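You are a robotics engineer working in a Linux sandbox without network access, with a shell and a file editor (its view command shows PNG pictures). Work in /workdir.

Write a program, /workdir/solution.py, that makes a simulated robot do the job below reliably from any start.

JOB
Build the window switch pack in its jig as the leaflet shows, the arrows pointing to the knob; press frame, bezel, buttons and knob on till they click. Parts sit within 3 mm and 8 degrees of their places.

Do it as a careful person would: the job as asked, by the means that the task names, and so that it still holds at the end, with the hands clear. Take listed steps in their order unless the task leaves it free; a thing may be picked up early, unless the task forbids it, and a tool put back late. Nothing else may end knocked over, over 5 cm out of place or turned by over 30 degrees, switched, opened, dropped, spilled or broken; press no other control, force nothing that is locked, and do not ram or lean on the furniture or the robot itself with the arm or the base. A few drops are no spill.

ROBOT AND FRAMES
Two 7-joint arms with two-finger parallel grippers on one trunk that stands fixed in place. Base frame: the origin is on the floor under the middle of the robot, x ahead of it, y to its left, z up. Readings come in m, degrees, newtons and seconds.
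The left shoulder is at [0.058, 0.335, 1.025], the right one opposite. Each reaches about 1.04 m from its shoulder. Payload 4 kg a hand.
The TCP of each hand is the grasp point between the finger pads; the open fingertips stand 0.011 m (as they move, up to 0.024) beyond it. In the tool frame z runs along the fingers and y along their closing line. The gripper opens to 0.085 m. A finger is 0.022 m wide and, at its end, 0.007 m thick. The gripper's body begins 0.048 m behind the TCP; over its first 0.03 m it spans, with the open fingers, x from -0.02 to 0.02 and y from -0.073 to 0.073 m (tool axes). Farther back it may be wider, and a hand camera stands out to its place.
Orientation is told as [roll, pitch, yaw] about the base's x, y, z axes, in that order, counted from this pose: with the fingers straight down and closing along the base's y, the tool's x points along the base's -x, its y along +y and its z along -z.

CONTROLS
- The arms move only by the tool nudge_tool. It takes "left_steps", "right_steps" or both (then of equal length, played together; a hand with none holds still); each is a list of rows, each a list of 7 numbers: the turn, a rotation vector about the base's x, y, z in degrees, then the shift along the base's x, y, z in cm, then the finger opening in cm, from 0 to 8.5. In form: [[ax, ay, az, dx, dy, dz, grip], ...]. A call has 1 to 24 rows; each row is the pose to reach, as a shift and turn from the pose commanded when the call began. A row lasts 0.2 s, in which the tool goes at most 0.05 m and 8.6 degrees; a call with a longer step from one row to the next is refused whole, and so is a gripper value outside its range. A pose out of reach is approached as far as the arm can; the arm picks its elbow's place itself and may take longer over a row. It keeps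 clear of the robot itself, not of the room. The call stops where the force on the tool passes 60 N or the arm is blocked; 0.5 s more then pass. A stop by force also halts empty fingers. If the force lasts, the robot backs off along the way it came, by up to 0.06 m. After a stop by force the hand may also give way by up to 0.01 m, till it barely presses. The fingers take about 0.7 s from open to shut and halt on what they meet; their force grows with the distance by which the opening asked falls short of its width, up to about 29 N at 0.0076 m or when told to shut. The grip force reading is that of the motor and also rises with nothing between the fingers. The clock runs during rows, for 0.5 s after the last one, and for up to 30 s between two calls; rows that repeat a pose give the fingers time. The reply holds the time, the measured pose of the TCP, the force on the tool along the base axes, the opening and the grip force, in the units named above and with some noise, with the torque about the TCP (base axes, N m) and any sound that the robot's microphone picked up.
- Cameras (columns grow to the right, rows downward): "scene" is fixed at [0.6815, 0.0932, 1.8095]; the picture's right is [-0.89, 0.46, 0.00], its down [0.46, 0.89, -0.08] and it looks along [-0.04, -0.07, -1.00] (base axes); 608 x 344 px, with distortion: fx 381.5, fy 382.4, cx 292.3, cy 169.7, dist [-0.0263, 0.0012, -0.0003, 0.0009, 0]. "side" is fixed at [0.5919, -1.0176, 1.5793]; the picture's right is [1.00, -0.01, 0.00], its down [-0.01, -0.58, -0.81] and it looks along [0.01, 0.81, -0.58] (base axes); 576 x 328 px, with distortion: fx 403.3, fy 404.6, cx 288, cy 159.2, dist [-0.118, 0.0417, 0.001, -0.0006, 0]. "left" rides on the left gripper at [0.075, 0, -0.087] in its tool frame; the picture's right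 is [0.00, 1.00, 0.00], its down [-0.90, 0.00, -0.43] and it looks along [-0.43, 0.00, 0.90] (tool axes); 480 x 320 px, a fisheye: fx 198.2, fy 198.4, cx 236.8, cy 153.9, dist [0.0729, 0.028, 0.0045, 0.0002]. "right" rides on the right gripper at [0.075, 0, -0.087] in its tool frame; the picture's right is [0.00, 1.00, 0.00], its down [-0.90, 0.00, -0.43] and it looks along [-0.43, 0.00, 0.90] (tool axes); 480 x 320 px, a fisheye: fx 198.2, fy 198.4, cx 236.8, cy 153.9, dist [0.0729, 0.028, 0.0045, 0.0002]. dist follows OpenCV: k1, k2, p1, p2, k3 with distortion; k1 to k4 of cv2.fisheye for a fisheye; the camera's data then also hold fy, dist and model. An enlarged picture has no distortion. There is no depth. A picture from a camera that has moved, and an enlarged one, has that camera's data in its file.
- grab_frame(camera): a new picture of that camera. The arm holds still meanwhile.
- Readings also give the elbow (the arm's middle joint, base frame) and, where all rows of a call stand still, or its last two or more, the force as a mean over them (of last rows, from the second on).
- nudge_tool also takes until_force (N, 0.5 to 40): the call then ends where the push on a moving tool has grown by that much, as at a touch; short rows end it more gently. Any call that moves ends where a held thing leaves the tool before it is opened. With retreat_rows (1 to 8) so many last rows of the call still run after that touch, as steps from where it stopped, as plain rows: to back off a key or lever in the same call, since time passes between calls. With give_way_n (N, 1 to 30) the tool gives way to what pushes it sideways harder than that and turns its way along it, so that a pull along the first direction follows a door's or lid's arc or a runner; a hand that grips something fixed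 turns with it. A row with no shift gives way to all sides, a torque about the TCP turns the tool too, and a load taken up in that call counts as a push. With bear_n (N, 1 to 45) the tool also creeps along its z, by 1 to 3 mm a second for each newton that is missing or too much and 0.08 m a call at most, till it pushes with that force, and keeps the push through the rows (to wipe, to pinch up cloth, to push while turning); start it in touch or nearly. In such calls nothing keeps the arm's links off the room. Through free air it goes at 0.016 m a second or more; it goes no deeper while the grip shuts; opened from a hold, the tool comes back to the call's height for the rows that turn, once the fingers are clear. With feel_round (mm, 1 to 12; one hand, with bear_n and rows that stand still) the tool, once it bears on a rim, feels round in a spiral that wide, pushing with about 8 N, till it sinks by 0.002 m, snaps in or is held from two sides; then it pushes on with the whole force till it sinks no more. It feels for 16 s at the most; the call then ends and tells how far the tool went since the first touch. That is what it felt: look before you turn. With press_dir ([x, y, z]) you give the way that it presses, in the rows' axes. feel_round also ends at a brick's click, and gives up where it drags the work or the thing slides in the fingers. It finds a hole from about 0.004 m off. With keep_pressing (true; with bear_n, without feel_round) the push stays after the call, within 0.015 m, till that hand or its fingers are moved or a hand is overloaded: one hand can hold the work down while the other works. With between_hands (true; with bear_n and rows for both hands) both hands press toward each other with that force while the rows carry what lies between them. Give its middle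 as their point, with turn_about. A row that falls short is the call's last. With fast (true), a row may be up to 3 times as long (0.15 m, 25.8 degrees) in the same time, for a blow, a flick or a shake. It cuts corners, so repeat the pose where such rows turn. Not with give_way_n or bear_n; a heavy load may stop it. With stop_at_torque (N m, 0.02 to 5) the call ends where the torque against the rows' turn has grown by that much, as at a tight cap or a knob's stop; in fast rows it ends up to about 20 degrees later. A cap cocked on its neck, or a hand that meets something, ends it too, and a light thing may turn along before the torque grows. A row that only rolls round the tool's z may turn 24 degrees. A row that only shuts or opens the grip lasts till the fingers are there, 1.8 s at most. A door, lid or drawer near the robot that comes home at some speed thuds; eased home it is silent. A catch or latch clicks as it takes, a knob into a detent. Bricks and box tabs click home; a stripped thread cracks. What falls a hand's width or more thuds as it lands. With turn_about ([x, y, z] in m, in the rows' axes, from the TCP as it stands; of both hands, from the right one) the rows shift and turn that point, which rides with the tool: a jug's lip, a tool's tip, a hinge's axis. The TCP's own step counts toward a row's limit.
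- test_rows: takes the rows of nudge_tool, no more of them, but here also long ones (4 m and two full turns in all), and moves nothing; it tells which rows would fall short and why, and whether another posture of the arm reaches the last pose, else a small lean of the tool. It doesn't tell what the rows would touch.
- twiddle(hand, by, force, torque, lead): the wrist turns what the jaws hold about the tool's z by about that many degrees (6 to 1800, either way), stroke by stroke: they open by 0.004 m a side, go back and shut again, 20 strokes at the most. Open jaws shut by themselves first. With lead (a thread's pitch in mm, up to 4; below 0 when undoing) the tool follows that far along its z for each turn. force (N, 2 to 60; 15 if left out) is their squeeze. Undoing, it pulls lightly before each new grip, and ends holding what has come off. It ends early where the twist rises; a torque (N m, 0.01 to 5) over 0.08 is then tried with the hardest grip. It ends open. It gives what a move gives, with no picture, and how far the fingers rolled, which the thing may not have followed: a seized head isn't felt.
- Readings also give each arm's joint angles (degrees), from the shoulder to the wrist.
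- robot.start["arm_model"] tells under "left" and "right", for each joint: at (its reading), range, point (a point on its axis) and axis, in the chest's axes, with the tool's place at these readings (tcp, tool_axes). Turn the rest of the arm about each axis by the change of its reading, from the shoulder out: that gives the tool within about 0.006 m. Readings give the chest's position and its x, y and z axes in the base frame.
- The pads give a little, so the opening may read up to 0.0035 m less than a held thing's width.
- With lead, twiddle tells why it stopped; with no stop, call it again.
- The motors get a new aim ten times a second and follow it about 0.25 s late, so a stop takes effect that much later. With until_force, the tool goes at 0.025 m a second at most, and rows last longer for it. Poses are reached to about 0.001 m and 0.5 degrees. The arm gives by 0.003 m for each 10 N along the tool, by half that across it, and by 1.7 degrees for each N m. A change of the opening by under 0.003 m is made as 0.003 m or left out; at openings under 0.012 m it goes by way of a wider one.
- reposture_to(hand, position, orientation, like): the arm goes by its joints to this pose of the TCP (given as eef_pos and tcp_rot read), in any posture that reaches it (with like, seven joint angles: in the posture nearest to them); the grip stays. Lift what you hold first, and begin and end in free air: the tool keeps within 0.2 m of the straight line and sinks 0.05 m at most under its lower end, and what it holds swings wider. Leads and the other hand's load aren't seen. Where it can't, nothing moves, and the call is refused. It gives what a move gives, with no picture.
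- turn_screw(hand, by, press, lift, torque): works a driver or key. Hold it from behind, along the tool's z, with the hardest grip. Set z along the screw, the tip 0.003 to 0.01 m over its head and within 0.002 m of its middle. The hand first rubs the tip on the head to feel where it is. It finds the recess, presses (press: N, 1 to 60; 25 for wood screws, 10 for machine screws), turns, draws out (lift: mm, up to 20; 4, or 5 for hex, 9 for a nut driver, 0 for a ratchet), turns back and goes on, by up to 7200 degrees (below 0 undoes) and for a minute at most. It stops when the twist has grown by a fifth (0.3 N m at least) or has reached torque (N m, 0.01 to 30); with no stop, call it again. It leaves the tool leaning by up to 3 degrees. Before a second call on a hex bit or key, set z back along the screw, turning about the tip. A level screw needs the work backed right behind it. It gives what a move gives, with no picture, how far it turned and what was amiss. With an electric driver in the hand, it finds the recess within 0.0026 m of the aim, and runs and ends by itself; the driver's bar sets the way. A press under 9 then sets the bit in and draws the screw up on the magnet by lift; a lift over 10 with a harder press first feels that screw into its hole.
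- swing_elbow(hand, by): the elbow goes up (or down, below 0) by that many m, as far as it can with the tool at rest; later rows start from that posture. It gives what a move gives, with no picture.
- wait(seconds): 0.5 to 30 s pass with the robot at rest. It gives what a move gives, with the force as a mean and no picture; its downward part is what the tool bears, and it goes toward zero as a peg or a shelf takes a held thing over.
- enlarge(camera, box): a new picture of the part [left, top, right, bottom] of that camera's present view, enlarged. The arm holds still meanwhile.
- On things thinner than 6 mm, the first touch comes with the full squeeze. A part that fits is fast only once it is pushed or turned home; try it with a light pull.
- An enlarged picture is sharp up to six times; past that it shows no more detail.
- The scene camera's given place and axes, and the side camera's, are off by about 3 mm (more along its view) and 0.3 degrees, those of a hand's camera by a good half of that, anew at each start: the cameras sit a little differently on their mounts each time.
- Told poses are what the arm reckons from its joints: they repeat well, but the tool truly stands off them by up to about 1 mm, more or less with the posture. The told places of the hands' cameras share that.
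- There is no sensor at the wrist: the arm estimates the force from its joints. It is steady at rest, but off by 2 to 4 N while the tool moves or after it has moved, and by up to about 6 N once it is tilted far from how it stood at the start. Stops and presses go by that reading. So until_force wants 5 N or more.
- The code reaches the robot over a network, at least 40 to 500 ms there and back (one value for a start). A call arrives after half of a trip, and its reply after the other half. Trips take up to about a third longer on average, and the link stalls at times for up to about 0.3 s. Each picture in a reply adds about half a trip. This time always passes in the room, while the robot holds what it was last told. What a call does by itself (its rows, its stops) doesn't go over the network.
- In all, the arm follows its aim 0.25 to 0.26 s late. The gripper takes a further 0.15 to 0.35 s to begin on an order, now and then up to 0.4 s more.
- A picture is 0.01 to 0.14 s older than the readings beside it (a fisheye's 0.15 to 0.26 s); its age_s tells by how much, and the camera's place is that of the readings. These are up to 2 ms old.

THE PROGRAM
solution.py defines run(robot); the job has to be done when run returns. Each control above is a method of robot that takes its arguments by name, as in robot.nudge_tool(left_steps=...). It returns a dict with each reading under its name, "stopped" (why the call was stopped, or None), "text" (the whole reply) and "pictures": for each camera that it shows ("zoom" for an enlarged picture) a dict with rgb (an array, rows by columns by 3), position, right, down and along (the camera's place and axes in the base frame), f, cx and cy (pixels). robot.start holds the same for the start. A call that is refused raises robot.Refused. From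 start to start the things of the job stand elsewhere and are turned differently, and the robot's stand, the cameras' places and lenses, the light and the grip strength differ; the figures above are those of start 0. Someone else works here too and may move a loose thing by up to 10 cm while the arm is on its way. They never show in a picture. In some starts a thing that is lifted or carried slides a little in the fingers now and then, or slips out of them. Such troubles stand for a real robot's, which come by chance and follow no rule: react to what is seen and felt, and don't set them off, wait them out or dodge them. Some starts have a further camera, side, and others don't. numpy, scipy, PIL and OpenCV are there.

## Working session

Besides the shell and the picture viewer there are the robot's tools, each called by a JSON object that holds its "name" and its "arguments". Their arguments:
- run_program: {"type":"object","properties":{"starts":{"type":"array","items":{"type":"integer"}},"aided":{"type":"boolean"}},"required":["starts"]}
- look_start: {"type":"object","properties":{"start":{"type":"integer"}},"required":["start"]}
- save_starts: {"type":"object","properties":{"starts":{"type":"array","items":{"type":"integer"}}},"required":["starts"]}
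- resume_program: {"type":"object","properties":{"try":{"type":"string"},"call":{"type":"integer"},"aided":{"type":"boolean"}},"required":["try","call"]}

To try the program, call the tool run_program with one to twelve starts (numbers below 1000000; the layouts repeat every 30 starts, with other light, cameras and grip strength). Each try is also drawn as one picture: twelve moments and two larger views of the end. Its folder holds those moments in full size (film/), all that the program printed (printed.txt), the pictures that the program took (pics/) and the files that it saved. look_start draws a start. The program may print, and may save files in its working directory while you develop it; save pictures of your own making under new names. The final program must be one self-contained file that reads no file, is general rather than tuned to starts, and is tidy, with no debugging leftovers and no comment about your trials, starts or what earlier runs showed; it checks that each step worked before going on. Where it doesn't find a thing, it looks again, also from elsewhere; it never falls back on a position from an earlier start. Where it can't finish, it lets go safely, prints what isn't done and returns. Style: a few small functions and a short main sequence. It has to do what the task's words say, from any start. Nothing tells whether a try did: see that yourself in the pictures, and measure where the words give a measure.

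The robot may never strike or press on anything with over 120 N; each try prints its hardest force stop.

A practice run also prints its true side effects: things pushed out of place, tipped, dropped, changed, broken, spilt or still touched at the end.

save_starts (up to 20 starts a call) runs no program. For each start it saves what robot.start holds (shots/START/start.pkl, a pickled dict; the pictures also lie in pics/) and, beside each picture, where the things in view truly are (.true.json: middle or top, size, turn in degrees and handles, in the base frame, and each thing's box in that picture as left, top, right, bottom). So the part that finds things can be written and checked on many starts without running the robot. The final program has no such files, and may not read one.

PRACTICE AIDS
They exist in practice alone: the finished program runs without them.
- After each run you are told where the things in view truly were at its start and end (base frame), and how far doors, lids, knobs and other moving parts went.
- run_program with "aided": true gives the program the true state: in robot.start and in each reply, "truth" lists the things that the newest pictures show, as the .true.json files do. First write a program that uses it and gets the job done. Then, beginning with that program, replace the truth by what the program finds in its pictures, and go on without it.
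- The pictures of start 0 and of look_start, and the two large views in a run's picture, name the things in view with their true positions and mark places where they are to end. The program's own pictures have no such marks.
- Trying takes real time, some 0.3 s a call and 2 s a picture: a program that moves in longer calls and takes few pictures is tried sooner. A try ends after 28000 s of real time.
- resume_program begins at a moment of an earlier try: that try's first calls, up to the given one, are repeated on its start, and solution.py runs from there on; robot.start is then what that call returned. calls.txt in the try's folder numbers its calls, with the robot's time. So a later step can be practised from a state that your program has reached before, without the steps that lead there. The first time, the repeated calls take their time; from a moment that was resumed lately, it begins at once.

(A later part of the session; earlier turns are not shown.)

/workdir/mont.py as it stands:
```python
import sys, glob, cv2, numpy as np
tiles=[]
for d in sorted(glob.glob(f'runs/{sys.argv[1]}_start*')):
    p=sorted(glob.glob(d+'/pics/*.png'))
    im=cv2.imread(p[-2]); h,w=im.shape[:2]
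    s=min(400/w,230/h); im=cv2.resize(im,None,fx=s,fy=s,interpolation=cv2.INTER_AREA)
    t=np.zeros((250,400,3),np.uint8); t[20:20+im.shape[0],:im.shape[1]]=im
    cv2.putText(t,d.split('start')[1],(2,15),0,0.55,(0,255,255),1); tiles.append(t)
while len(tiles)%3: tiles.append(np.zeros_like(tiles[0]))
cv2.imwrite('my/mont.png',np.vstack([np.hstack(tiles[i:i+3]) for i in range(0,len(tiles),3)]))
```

{"name": "run_program", "arguments": {"starts": [1072,1073,1074,1075,1076,1077,1078,1079,1080,1081]}}

```text
start 1072: the program ran to its end; ended at 847 s after 629 calls; force stops 0; side effects: none; picture: runs/040_start1072/film.png
truly, at the start (base frame, m): black base shell middle [0.832, 0.204, 0.734], turned -81.0 degrees; green circuit board middle [0.741, 0.269, 0.74], turned -85.0 degrees; grey keypad middle [0.661, 0.263, 0.737], turned -85.0 degrees; yellow pusher middle [0.552, 0.305, 0.736], turned -81.0 degrees; yellow pusher middle [0.557, 0.275, 0.736], turned -81.0 degrees; yellow pusher middle [0.562, 0.245, 0.736], turned -81.0 degrees; yellow pusher middle [0.566, 0.216, 0.736], turned -81.0 degrees; yellow pusher middle [0.571, 0.186, 0.736], turned -81.0 degrees; yellow pusher middle [0.575, 0.156, 0.736], turned -81.0 degrees; white guide frame middle [0.688, -0.182, 0.741], turned -107.0 degrees; silver bezel middle [0.829, -0.139, 0.726], turned -78.0 degrees; red lock button middle [0.545, -0.122, 0.73], turned -72.0 degrees; green unlock button middle [0.592, -0.197, 0.73], turned -108.0 degrees; black window button middle [0.619, 0.094, 0.73], turned -56.0 degrees; black window button middle [0.568, 0.052, 0.73], turned -117.0 degrees; black window button middle [0.605, -0.041, 0.73], turned -104.0 degrees
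truly, at the end (base frame, m): black base shell middle [0.715, 0.038, 0.744], turned -90.0 degrees; green circuit board middle [0.715, 0.044, 0.752], turned -90.0 degrees; grey keypad middle [0.715, 0.065, 0.751], turned -90.0 degrees; yellow pusher middle [0.727, 0.102, 0.767], turned -77.0 degrees; yellow pusher middle [0.704, 0.103, 0.767], turned -75.0 degrees; yellow pusher middle [0.727, 0.065, 0.767], turned -76.0 degrees; yellow pusher middle [0.704, 0.065, 0.767], turned -77.0 degrees; yellow pusher middle [0.727, 0.027, 0.767], turned -77.0 degrees; yellow pusher middle [0.704, 0.028, 0.767], turned -76.0 degrees; white guide frame middle [0.715, 0.045, 0.761], turned -90.0 degrees; silver bezel middle [0.715, 0.045, 0.766], turned -90.0 degrees; red lock button middle [0.704, 0.103, 0.774], turned -90.0 degrees; green unlock button middle [0.727, 0.103, 0.774], turned -90.0 degrees; black window button middle [0.726, 0.027, 0.774], turned -90.0 degrees; black window button middle [0.704, 0.065, 0.774], turned -90.0 degrees; black window button middle [0.727, 0.065, 0.774], turned -90.0 degrees

start 1073: the program ran to its end; ended at 1183 s after 665 calls; force stops 0; side effects: none; picture: runs/040_start1073/film.png
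truly, at the start (base frame, m): black base shell middle [0.832, 0.24, 0.734], turned -93.0 degrees; green circuit board middle [0.752, 0.25, 0.74], turned -85.0 degrees; grey keypad middle [0.672, 0.244, 0.737], turned -85.0 degrees; yellow pusher middle [0.572, 0.328, 0.736], turned -96.0 degrees; yellow pusher middle [0.569, 0.298, 0.736], turned -96.0 degrees; yellow pusher middle [0.565, 0.269, 0.736], turned -96.0 degrees; yellow pusher middle [0.562, 0.239, 0.736], turned -96.0 degrees; yellow pusher middle [0.559, 0.209, 0.736], turned -96.0 degrees; yellow pusher middle [0.555, 0.179, 0.736], turned -96.0 degrees; white guide frame middle [0.714, -0.219, 0.741], turned -93.0 degrees; silver bezel middle [0.823, -0.126, 0.726], turned -92.0 degrees; red lock button middle [0.734, -0.085, 0.73], turned -59.0 degrees; green unlock button middle [0.65, -0.13, 0.73], turned -74.0 degrees; black window button middle [0.657, -0.002, 0.73], turned -97.0 degrees; black window button middle [0.625, 0.132, 0.73], turned -108.0 degrees; black window button middle [0.689, -0.085, 0.73], turned -73.0 degrees
truly, at the end (base frame, m): black base shell middle [0.715, 0.038, 0.744], turned -90.0 degrees; green circuit board middle [0.715, 0.044, 0.752], turned -90.0 degrees; grey keypad middle [0.716, 0.065, 0.751], turned -90.0 degrees; yellow pusher middle [0.727, 0.028, 0.767], turned -101.0 degrees; white guide frame middle [0.715, 0.045, 0.761], turned -90.0 degrees; silver bezel middle [0.715, 0.045, 0.766], turned -90.0 degrees; red lock button middle [0.704, 0.103, 0.774], turned -90.0 degrees; green unlock button middle [0.727, 0.103, 0.774], turned -90.0 degrees; black window button middle [0.704, 0.065, 0.774], turned -90.0 degrees; black window button middle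 [0.727, 0.065, 0.774], turned -90.0 degrees; black window button middle [0.704, 0.027, 0.774], turned -90.0 degrees; black window button middle [0.727, 0.027, 0.774], turned -90.0 degrees; round mirror knob middle [0.715, -0.011, 0.78], turned -79.0 degrees; red plug middle [0.555, -0.372, 0.726], turned 0.0 degrees; red test lead middle [0.578, -0.489, 0.722]; red plug middle [0.601, -0.372, 0.726], turned 0.0 degrees

start 1074: the program ran to its end; ended at 1080 s after 709 calls; force stops 0; side effects: none; picture: runs/040_start1074/film.png
truly, at the start (base frame, m): black base shell middle [0.838, 0.194, 0.734], turned -93.0 degrees; green circuit board middle [0.736, 0.234, 0.74], turned -98.0 degrees; grey keypad middle [0.657, 0.247, 0.737], turned -98.0 degrees; yellow pusher middle [0.587, 0.348, 0.736], turned -90.0 degrees; yellow pusher middle [0.587, 0.318, 0.736], turned -90.0 degrees; yellow pusher middle [0.587, 0.288, 0.736], turned -90.0 degrees; yellow pusher middle [0.587, 0.258, 0.736], turned -90.0 degrees; yellow pusher middle [0.587, 0.228, 0.736], turned -90.0 degrees; yellow pusher middle [0.587, 0.198, 0.736], turned -90.0 degrees; white guide frame middle [0.69, -0.182, 0.741], turned -82.0 degrees; silver bezel middle [0.852, -0.185, 0.726], turned -90.0 degrees; red lock button middle [0.581, -0.137, 0.73], turned -51.0 degrees; green unlock button middle [0.594, -0.236, 0.73], turned -107.0 degrees; black window button middle [0.636, 0.104, 0.73], turned -103.0 degrees; black window button middle [0.584, 0.046, 0.73], turned -69.0 degrees; black window button middle [0.628, -0.002, 0.73], turned -75.0 degrees
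truly, at the end (base frame, m): black base shell middle [0.715, 0.038, 0.744], turned -90.0 degrees; green circuit board middle [0.715, 0.044, 0.752], turned -90.0 degrees; grey keypad middle [0.715, 0.065, 0.751], turned -90.0 degrees; white guide frame middle [0.715, 0.045, 0.761], turned -90.0 degrees; silver bezel middle [0.715, 0.045, 0.766], turned -90.0 degrees; red lock button middle [0.704, 0.103, 0.774], turned -90.0 degrees; green unlock button middle [0.727, 0.103, 0.774], turned -90.0 degrees; black window button middle [0.727, 0.065, 0.774], turned -90.0 degrees; black window button middle [0.704, 0.065, 0.774], turned -90.0 degrees; black window button middle [0.726, 0.027, 0.774], turned -90.0 degrees; black window button middle [0.703, 0.027, 0.774], turned -91.0 degrees; round mirror knob middle [0.715, -0.011, 0.78], turned -93.0 degrees; red plug middle [0.555, -0.372, 0.726], turned 0.0 degrees; red test lead middle [0.578, -0.489, 0.722]; red plug middle [0.601, -0.372, 0.726], turned 0.0 degrees; pusher holder middle [0.587, 0.273, 0.726], turned -90.0 degrees
Mishap with the bezel: the fingers don't get down beside the bezel

start 1075: the program ran to its end; ended at 947 s after 674 calls; force stops 0; side effects: none; picture: runs/040_start1075/film.png
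truly, at the start (base frame, m): black base shell middle [0.826, 0.286, 0.734], turned -107.0 degrees; green circuit board middle [0.737, 0.267, 0.74], turned -90.0 degrees; grey keypad middle [0.657, 0.268, 0.737], turned -90.0 degrees; yellow pusher middle [0.59, 0.34, 0.736], turned -103.0 degrees; yellow pusher middle [0.583, 0.31, 0.736], turned -103.0 degrees; yellow pusher middle [0.576, 0.281, 0.736], turned -103.0 degrees; yellow pusher middle [0.569, 0.252, 0.736], turned -103.0 degrees; yellow pusher middle [0.562, 0.223, 0.736], turned -103.0 degrees; yellow pusher middle [0.556, 0.194, 0.736], turned -103.0 degrees; white guide frame middle [0.693, -0.167, 0.741], turned -84.0 degrees; silver bezel middle [0.842, -0.194, 0.726], turned -83.0 degrees; red lock button middle [0.603, -0.144, 0.73], turned -94.0 degrees; green unlock button middle [0.553, -0.159, 0.73], turned -57.0 degrees; black window button middle [0.568, -0.017, 0.73], turned -100.0 degrees; black window button middle [0.563, 0.065, 0.73], turned -103.0 degrees; black window button middle [0.658, -0.041, 0.73], turned -102.0 degrees
truly, at the end (base frame, m): black base shell middle [0.715, 0.038, 0.744], turned -90.0 degrees; green circuit board middle [0.715, 0.045, 0.752], turned -90.0 degrees; grey keypad middle [0.716, 0.066, 0.751], turned -90.0 degrees; yellow pusher middle [0.726, 0.103, 0.767], turned -105.0 degrees; yellow pusher middle [0.704, 0.103, 0.767], turned -105.0 degrees; yellow pusher middle [0.727, 0.065, 0.767], turned -105.0 degrees; yellow pusher middle [0.704, 0.065, 0.767], turned -105.0 degrees; yellow pusher middle [0.726, 0.027, 0.767], turned -105.0 degrees; yellow pusher middle [0.704, 0.027, 0.767], turned -104.0 degrees; white guide frame middle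 [0.715, 0.045, 0.761], turned -90.0 degrees; silver bezel middle [0.715, 0.045, 0.766], turned -90.0 degrees; red lock button middle [0.704, 0.103, 0.774], turned -90.0 degrees; green unlock button middle [0.727, 0.103, 0.774], turned -90.0 degrees; black window button middle [0.727, 0.065, 0.774], turned -90.0 degrees; black window button middle [0.704, 0.027, 0.774], turned -90.0 degrees; black window button middle [0.727, 0.027, 0.774], turned -90.0 degrees
Mishap with the window button: the jaws don't hold the window button

start 1076: the program ran to its end; ended at 1074 s after 704 calls; force stops 0; side effects: none; picture: runs/040_start1076/film.png
truly, at the start (base frame, m): black base shell middle [0.833, 0.168, 0.734], turned -90.0 degrees; green circuit board middle [0.745, 0.234, 0.74], turned -105.0 degrees; grey keypad middle [0.668, 0.256, 0.737], turned -105.0 degrees; yellow pusher middle [0.589, 0.318, 0.736], turned -100.0 degrees; yellow pusher middle [0.584, 0.288, 0.736], turned -100.0 degrees; yellow pusher middle [0.579, 0.259, 0.736], turned -100.0 degrees; yellow pusher middle [0.573, 0.229, 0.736], turned -100.0 degrees; yellow pusher middle [0.568, 0.2, 0.736], turned -100.0 degrees; yellow pusher middle [0.562, 0.17, 0.736], turned -100.0 degrees; white guide frame middle [0.698, -0.214, 0.741], turned -95.0 degrees; silver bezel middle [0.83, -0.144, 0.726], turned -85.0 degrees; red lock button middle [0.549, -0.058, 0.73], turned -87.0 degrees; green unlock button middle [0.559, -0.12, 0.73], turned -69.0 degrees; black window button middle [0.631, 0.1, 0.73], turned -124.0 degrees; black window button middle [0.572, 0.026, 0.73], turned -53.0 degrees; black window button middle [0.589, -0.017, 0.73], turned -118.0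 degrees
truly, at the end (base frame, m): black base shell middle [0.715, 0.038, 0.744], turned -90.0 degrees; green circuit board middle [0.715, 0.044, 0.752], turned -90.0 degrees; grey keypad middle [0.714, 0.065, 0.751], turned -90.0 degrees; white guide frame middle [0.715, 0.045, 0.761], turned -90.0 degrees; silver bezel middle [0.715, 0.045, 0.766], turned -90.0 degrees; red lock button middle [0.703, 0.103, 0.774], turned -89.0 degrees; green unlock button middle [0.726, 0.103, 0.774], turned -90.0 degrees; black window button middle [0.703, 0.065, 0.774], turned -91.0 degrees; black window button middle [0.703, 0.027, 0.774], turned -90.0 degrees; black window button middle [0.726, 0.027, 0.774], turned -90.0 degrees; black window button middle [0.726, 0.065, 0.774], turned -90.0 degrees; round mirror knob middle [0.715, -0.011, 0.78], turned -121.0 degrees; red plug middle [0.555, -0.372, 0.726], turned 0.0 degrees; red test lead middle [0.578, -0.489, 0.722]; red plug middle [0.601, -0.372, 0.726], turned 0.0 degrees; pusher holder middle [0.576, 0.244, 0.726], turned -100.0 degrees
Mishap with the bezel: a part slipped from the right hand's grip
Mishap with the knob: a part slipped from the right hand's grip

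start 1077: the program ran to its end; ended at 874 s after 620 calls; force stops 0; side effects: none; picture: runs/040_start1077/film.png
truly, at the start (base frame, m): black base shell middle [0.807, 0.235, 0.734], turned -90.0 degrees; green circuit board middle [0.722, 0.256, 0.74], turned -89.0 degrees; grey keypad middle [0.642, 0.255, 0.737], turned -89.0 degrees; yellow pusher middle [0.539, 0.343, 0.736], turned -75.0 degrees; yellow pusher middle [0.547, 0.314, 0.736], turned -75.0 degrees; yellow pusher middle [0.555, 0.285, 0.736], turned -75.0 degrees; yellow pusher middle [0.562, 0.256, 0.736], turned -75.0 degrees; yellow pusher middle [0.57, 0.227, 0.736], turned -75.0 degrees; yellow pusher middle [0.578, 0.198, 0.736], turned -75.0 degrees; white guide frame middle [0.704, -0.218, 0.741], turned -87.0 degrees; silver bezel middle [0.869, -0.18, 0.726], turned -93.0 degrees; red lock button middle [0.539, -0.029, 0.73], turned -64.0 degrees; green unlock button middle [0.676, -0.093, 0.73], turned -64.0 degrees; black window button middle [0.557, 0.044, 0.73], turned -102.0 degrees; black window button middle [0.619, 0.107, 0.73], turned -113.0 degrees; black window button middle [0.615, 0.014, 0.73], turned -92.0 degrees
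truly, at the end (base frame, m): black base shell middle [0.715, 0.038, 0.744], turned -90.0 degrees; green circuit board middle [0.715, 0.043, 0.752], turned -90.0 degrees; grey keypad middle [0.716, 0.065, 0.751], turned -90.0 degrees; white guide frame middle [0.715, 0.045, 0.761], turned -90.0 degrees; silver bezel middle [0.715, 0.045, 0.766], turned -90.0 degrees; red lock button middle [0.704, 0.103, 0.774], turned -90.0 degrees; green unlock button middle [0.727, 0.103, 0.774], turned -90.0 degrees; black window button middle [0.704, 0.027, 0.774], turned -90.0 degrees; black window button middle [0.704, 0.065, 0.774], turned -90.0 degrees; black window button middle [0.727, 0.027, 0.774], turned -90.0 degrees; black window button middle [0.727, 0.065, 0.774], turned -90.0 degrees; round mirror knob middle [0.715, -0.011, 0.78], turned -82.0 degrees; red plug middle [0.555, -0.372, 0.726], turned 0.0 degrees; red test lead middle [0.578, -0.489, 0.722]; red plug middle [0.601, -0.372, 0.726], turned 0.0 degrees; pusher holder middle [0.558, 0.27, 0.726], turned -75.0 degrees

start 1078: the program ran to its end; ended at 985 s after 667 calls; force stops 0; side effects: none; picture: runs/040_start1078/film.png
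truly, at the start (base frame, m): black base shell middle [0.842, 0.228, 0.734], turned -90.0 degrees; green circuit board middle [0.755, 0.241, 0.74], turned -85.0 degrees; grey keypad middle [0.676, 0.235, 0.737], turned -85.0 degrees; yellow pusher middle [0.614, 0.273, 0.736], turned -119.0 degrees; yellow pusher middle [0.6, 0.247, 0.736], turned -119.0 degrees; yellow pusher middle [0.586, 0.221, 0.736], turned -119.0 degrees; yellow pusher middle [0.571, 0.194, 0.736], turned -119.0 degrees; yellow pusher middle [0.557, 0.168, 0.736], turned -119.0 degrees; yellow pusher middle [0.543, 0.142, 0.736], turned -119.0 degrees; white guide frame middle [0.711, -0.196, 0.741], turned -89.0 degrees; silver bezel middle [0.825, -0.165, 0.726], turned -101.0 degrees; red lock button middle [0.642, -0.188, 0.73], turned -76.0 degrees; green unlock button middle [0.596, -0.215, 0.73], turned -63.0 degrees; black window button middle [0.556, 0.071, 0.73], turned -85.0 degrees; black window button middle [0.62, 0.081, 0.73], turned -102.0 degrees; black window button middle [0.575, 0.001, 0.73], turned -105.0 degrees
truly, at the end (base frame, m): black base shell middle [0.715, 0.038, 0.744], turned -90.0 degrees; green circuit board middle [0.716, 0.043, 0.752], turned -90.0 degrees; grey keypad middle [0.715, 0.064, 0.751], turned -90.0 degrees; yellow pusher middle [0.727, 0.103, 0.767], turned -118.0 degrees; yellow pusher middle [0.704, 0.103, 0.767], turned -117.0 degrees; yellow pusher middle [0.727, 0.065, 0.767], turned -117.0 degrees; yellow pusher middle [0.704, 0.065, 0.767], turned -117.0 degrees; yellow pusher middle [0.727, 0.027, 0.767], turned -117.0 degrees; yellow pusher middle [0.704, 0.027, 0.767], turned -117.0 degrees; white guide frame middle [0.715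, 0.045, 0.761], turned -90.0 degrees; silver bezel middle [0.715, 0.045, 0.766], turned -90.0 degrees; red lock button middle [0.704, 0.103, 0.774], turned -90.0 degrees; green unlock button middle [0.727, 0.103, 0.774], turned -90.0 degrees; black window button middle [0.704, 0.065, 0.774], turned -90.0 degrees; black window button middle [0.727, 0.027, 0.774], turned -90.0 degrees; black window button middle [0.704, 0.027, 0.774], turned -90.0 degrees

start 1079: the program ran to its end; ended at 953 s after 640 calls; force stops 0; side effects: none; picture: runs/040_start1079/film.png
truly, at the start (base frame, m): black base shell middle [0.822, 0.287, 0.734], turned -84.0 degrees; green circuit board middle [0.739, 0.272, 0.74], turned -97.0 degrees; grey keypad middle [0.659, 0.282, 0.737], turned -97.0 degrees; yellow pusher middle [0.599, 0.309, 0.736], turned -95.0 degrees; yellow pusher middle [0.596, 0.279, 0.736], turned -95.0 degrees; yellow pusher middle [0.593, 0.249, 0.736], turned -95.0 degrees; yellow pusher middle [0.59, 0.219, 0.736], turned -95.0 degrees; yellow pusher middle [0.587, 0.19, 0.736], turned -95.0 degrees; yellow pusher middle [0.585, 0.16, 0.736], turned -95.0 degrees; white guide frame middle [0.693, -0.223, 0.741], turned -94.0 degrees; silver bezel middle [0.807, -0.154, 0.726], turned -77.0 degrees; red lock button middle [0.614, -0.149, 0.73], turned -100.0 degrees; green unlock button middle [0.614, -0.258, 0.73], turned -129.0 degrees; black window button middle [0.608, 0.081, 0.73], turned -113.0 degrees; black window button middle [0.559, 0.007, 0.73], turned -118.0 degrees; black window button middle [0.65, -0.009, 0.73], turned -93.0 degrees
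truly, at the end (base frame, m): black base shell middle [0.715, 0.038, 0.744], turned -90.0 degrees; green circuit board middle [0.715, 0.044, 0.752], turned -90.0 degrees; grey keypad middle [0.715, 0.065, 0.751], turned -90.0 degrees; white guide frame middle [0.715, 0.045, 0.761], turned -90.0 degrees; silver bezel middle [0.715, 0.045, 0.766], turned -90.0 degrees; red lock button middle [0.704, 0.103, 0.774], turned -90.0 degrees; green unlock button middle [0.727, 0.103, 0.774], turned -90.0 degrees; black window button middle [0.726, 0.027, 0.774], turned -90.0 degrees; black window button middle [0.703, 0.027, 0.774], turned -90.0 degrees; black window button middle [0.704, 0.065, 0.774], turned -90.0 degrees; black window button middle [0.727, 0.065, 0.774], turned -90.0 degrees; round mirror knob middle [0.715, -0.011, 0.78], turned -112.0 degrees; red plug middle [0.555, -0.372, 0.726], turned 0.0 degrees; red test lead middle [0.578, -0.489, 0.722]; red plug middle [0.601, -0.372, 0.726], turned 0.0 degrees; pusher holder middle [0.592, 0.234, 0.726], turned -95.0 degrees

start 1080: the program ran to its end; ended at 1014 s after 725 calls; force stops 0; side effects: none; picture: runs/040_start1080/film.png
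truly, at the start (base frame, m): black base shell middle [0.816, 0.245, 0.734], turned -87.0 degrees; green circuit board middle [0.735, 0.226, 0.74], turned -100.0 degrees; grey keypad middle [0.656, 0.241, 0.737], turned -100.0 degrees; yellow pusher middle [0.577, 0.352, 0.736], turned -95.0 degrees; yellow pusher middle [0.574, 0.322, 0.736], turned -95.0 degrees; yellow pusher middle [0.572, 0.292, 0.736], turned -95.0 degrees; yellow pusher middle [0.569, 0.262, 0.736], turned -95.0 degrees; yellow pusher middle [0.567, 0.232, 0.736], turned -95.0 degrees; yellow pusher middle [0.565, 0.202, 0.736], turned -95.0 degrees; white guide frame middle [0.69, -0.187, 0.741], turned -109.0 degrees; silver bezel middle [0.792, -0.182, 0.726], turned -94.0 degrees; red lock button middle [0.536, -0.108, 0.73], turned -55.0 degrees; green unlock button middle [0.529, -0.181, 0.73], turned -93.0 degrees; black window button middle [0.657, 0.038, 0.73], turned -57.0 degrees; black window button middle [0.568, 0.092, 0.73], turned -48.0 degrees; black window button middle [0.591, -0.021, 0.73], turned -115.0 degrees
truly, at the end (base frame, m): black base shell middle [0.715, 0.038, 0.744], turned -90.0 degrees; green circuit board middle [0.715, 0.044, 0.752], turned -90.0 degrees; grey keypad middle [0.715, 0.065, 0.751], turned -90.0 degrees; yellow pusher middle [0.727, 0.102, 0.767], turned -101.0 degrees; yellow pusher middle [0.703, 0.102, 0.767], turned -98.0 degrees; yellow pusher middle [0.726, 0.064, 0.767], turned -99.0 degrees; yellow pusher middle [0.703, 0.065, 0.767], turned -99.0 degrees; yellow pusher middle [0.726, 0.026, 0.767], turned -97.0 degrees; yellow pusher middle [0.703, 0.027, 0.767], turned -97.0 degrees; white guide frame middle [0.715, 0.045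, 0.761], turned -90.0 degrees; silver bezel middle [0.715, 0.045, 0.766], turned -90.0 degrees; red lock button middle [0.704, 0.103, 0.774], turned -90.0 degrees; green unlock button middle [0.727, 0.103, 0.774], turned -90.0 degrees; black window button middle [0.704, 0.027, 0.774], turned -90.0 degrees; black window button middle [0.704, 0.065, 0.774], turned -90.0 degrees; black window button middle [0.727, 0.027, 0.774], turned -90.0 degrees
Mishap with the window button: the jaws don't hold the window button

start 1081: the program ran to its end; ended at 946 s after 711 calls; force stops 0; side effects: none; picture: runs/040_start1081/film.png
truly, at the start (base frame, m): black base shell middle [0.86, 0.155, 0.734], turned -81.0 degrees; green circuit board middle [0.747, 0.243, 0.74], turned -93.0 degrees; grey keypad middle [0.668, 0.248, 0.737], turned -93.0 degrees; yellow pusher middle [0.563, 0.264, 0.736], turned -89.0 degrees; yellow pusher middle [0.564, 0.234, 0.736], turned -89.0 degrees; yellow pusher middle [0.565, 0.204, 0.736], turned -89.0 degrees; yellow pusher middle [0.566, 0.174, 0.736], turned -89.0 degrees; yellow pusher middle [0.566, 0.144, 0.736], turned -89.0 degrees; yellow pusher middle [0.567, 0.114, 0.736], turned -89.0 degrees; white guide frame middle [0.703, -0.19, 0.741], turned -95.0 degrees; silver bezel middle [0.847, -0.18, 0.726], turned -92.0 degrees; red lock button middle [0.648, -0.073, 0.73], turned -57.0 degrees; green unlock button middle [0.631, -0.143, 0.73], turned -135.0 degrees; black window button middle [0.611, 0.084, 0.73], turned -79.0 degrees; black window button middle [0.691, -0.079, 0.73], turned -91.0 degrees; black window button middle [0.59, -0.036, 0.73], turned -125.0 degrees
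truly, at the end (base frame, m): black base shell middle [0.715, 0.038, 0.744], turned -90.0 degrees; green circuit board middle [0.715, 0.045, 0.752], turned -90.0 degrees; grey keypad middle [0.715, 0.066, 0.751], turned -90.0 degrees; yellow pusher middle [0.727, 0.103, 0.767], turned -86.0 degrees; yellow pusher middle [0.703, 0.103, 0.767], turned -86.0 degrees; yellow pusher middle [0.726, 0.065, 0.767], turned -87.0 degrees; yellow pusher middle [0.704, 0.065, 0.767], turned -87.0 degrees; yellow pusher middle [0.726, 0.027, 0.767], turned -86.0 degrees; yellow pusher middle [0.703, 0.027, 0.767], turned -86.0 degrees; white guide frame middle [0.715, 0.045, 0.761], turned -90.0 degrees; silver bezel middle [0.715, 0.045, 0.766], turned -90.0 degrees; red lock button middle [0.703, 0.103, 0.774], turned -90.0 degrees; green unlock button middle [0.726, 0.103, 0.774], turned -90.0 degrees; black window button middle [0.726, 0.065, 0.774], turned -90.0 degrees; black window button middle [0.703, 0.027, 0.774], turned -90.0 degrees; black window button middle [0.726, 0.027, 0.774], turned -90.0 degrees
Mishap with the window button: the jaws don't hold the window button
```

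```bash
cd /workdir; python3 mont.py 040; ls runs/040_start1072; head -5 runs/040_start1072/calls.txt | cut -c1-250; for d in runs/040_start*; do echo $d $(grep -ci "snap\|click" $d/calls.txt) $(grep -ci "thud" $d/calls.txt); done; cmp solution.py sol_final_039.py && echo same
```

```text
calls.txt
film
film.png
pics
printed.txt
solution.py
1 6.1 s reposture_to
2 12.6 s reposture_to
3 12.7 s grab_frame
4 12.8 s enlarge
5 12.9 s enlarge
runs/040_start1072 0 0
runs/040_start1073 0 0
runs/040_start1074 0 0
runs/040_start1075 0 0
runs/040_start1076 0 0
runs/040_start1077 0 0
runs/040_start1078 0 0
runs/040_start1079 0 0
runs/040_start1080 0 0
runs/040_start1081 0 0
same
```

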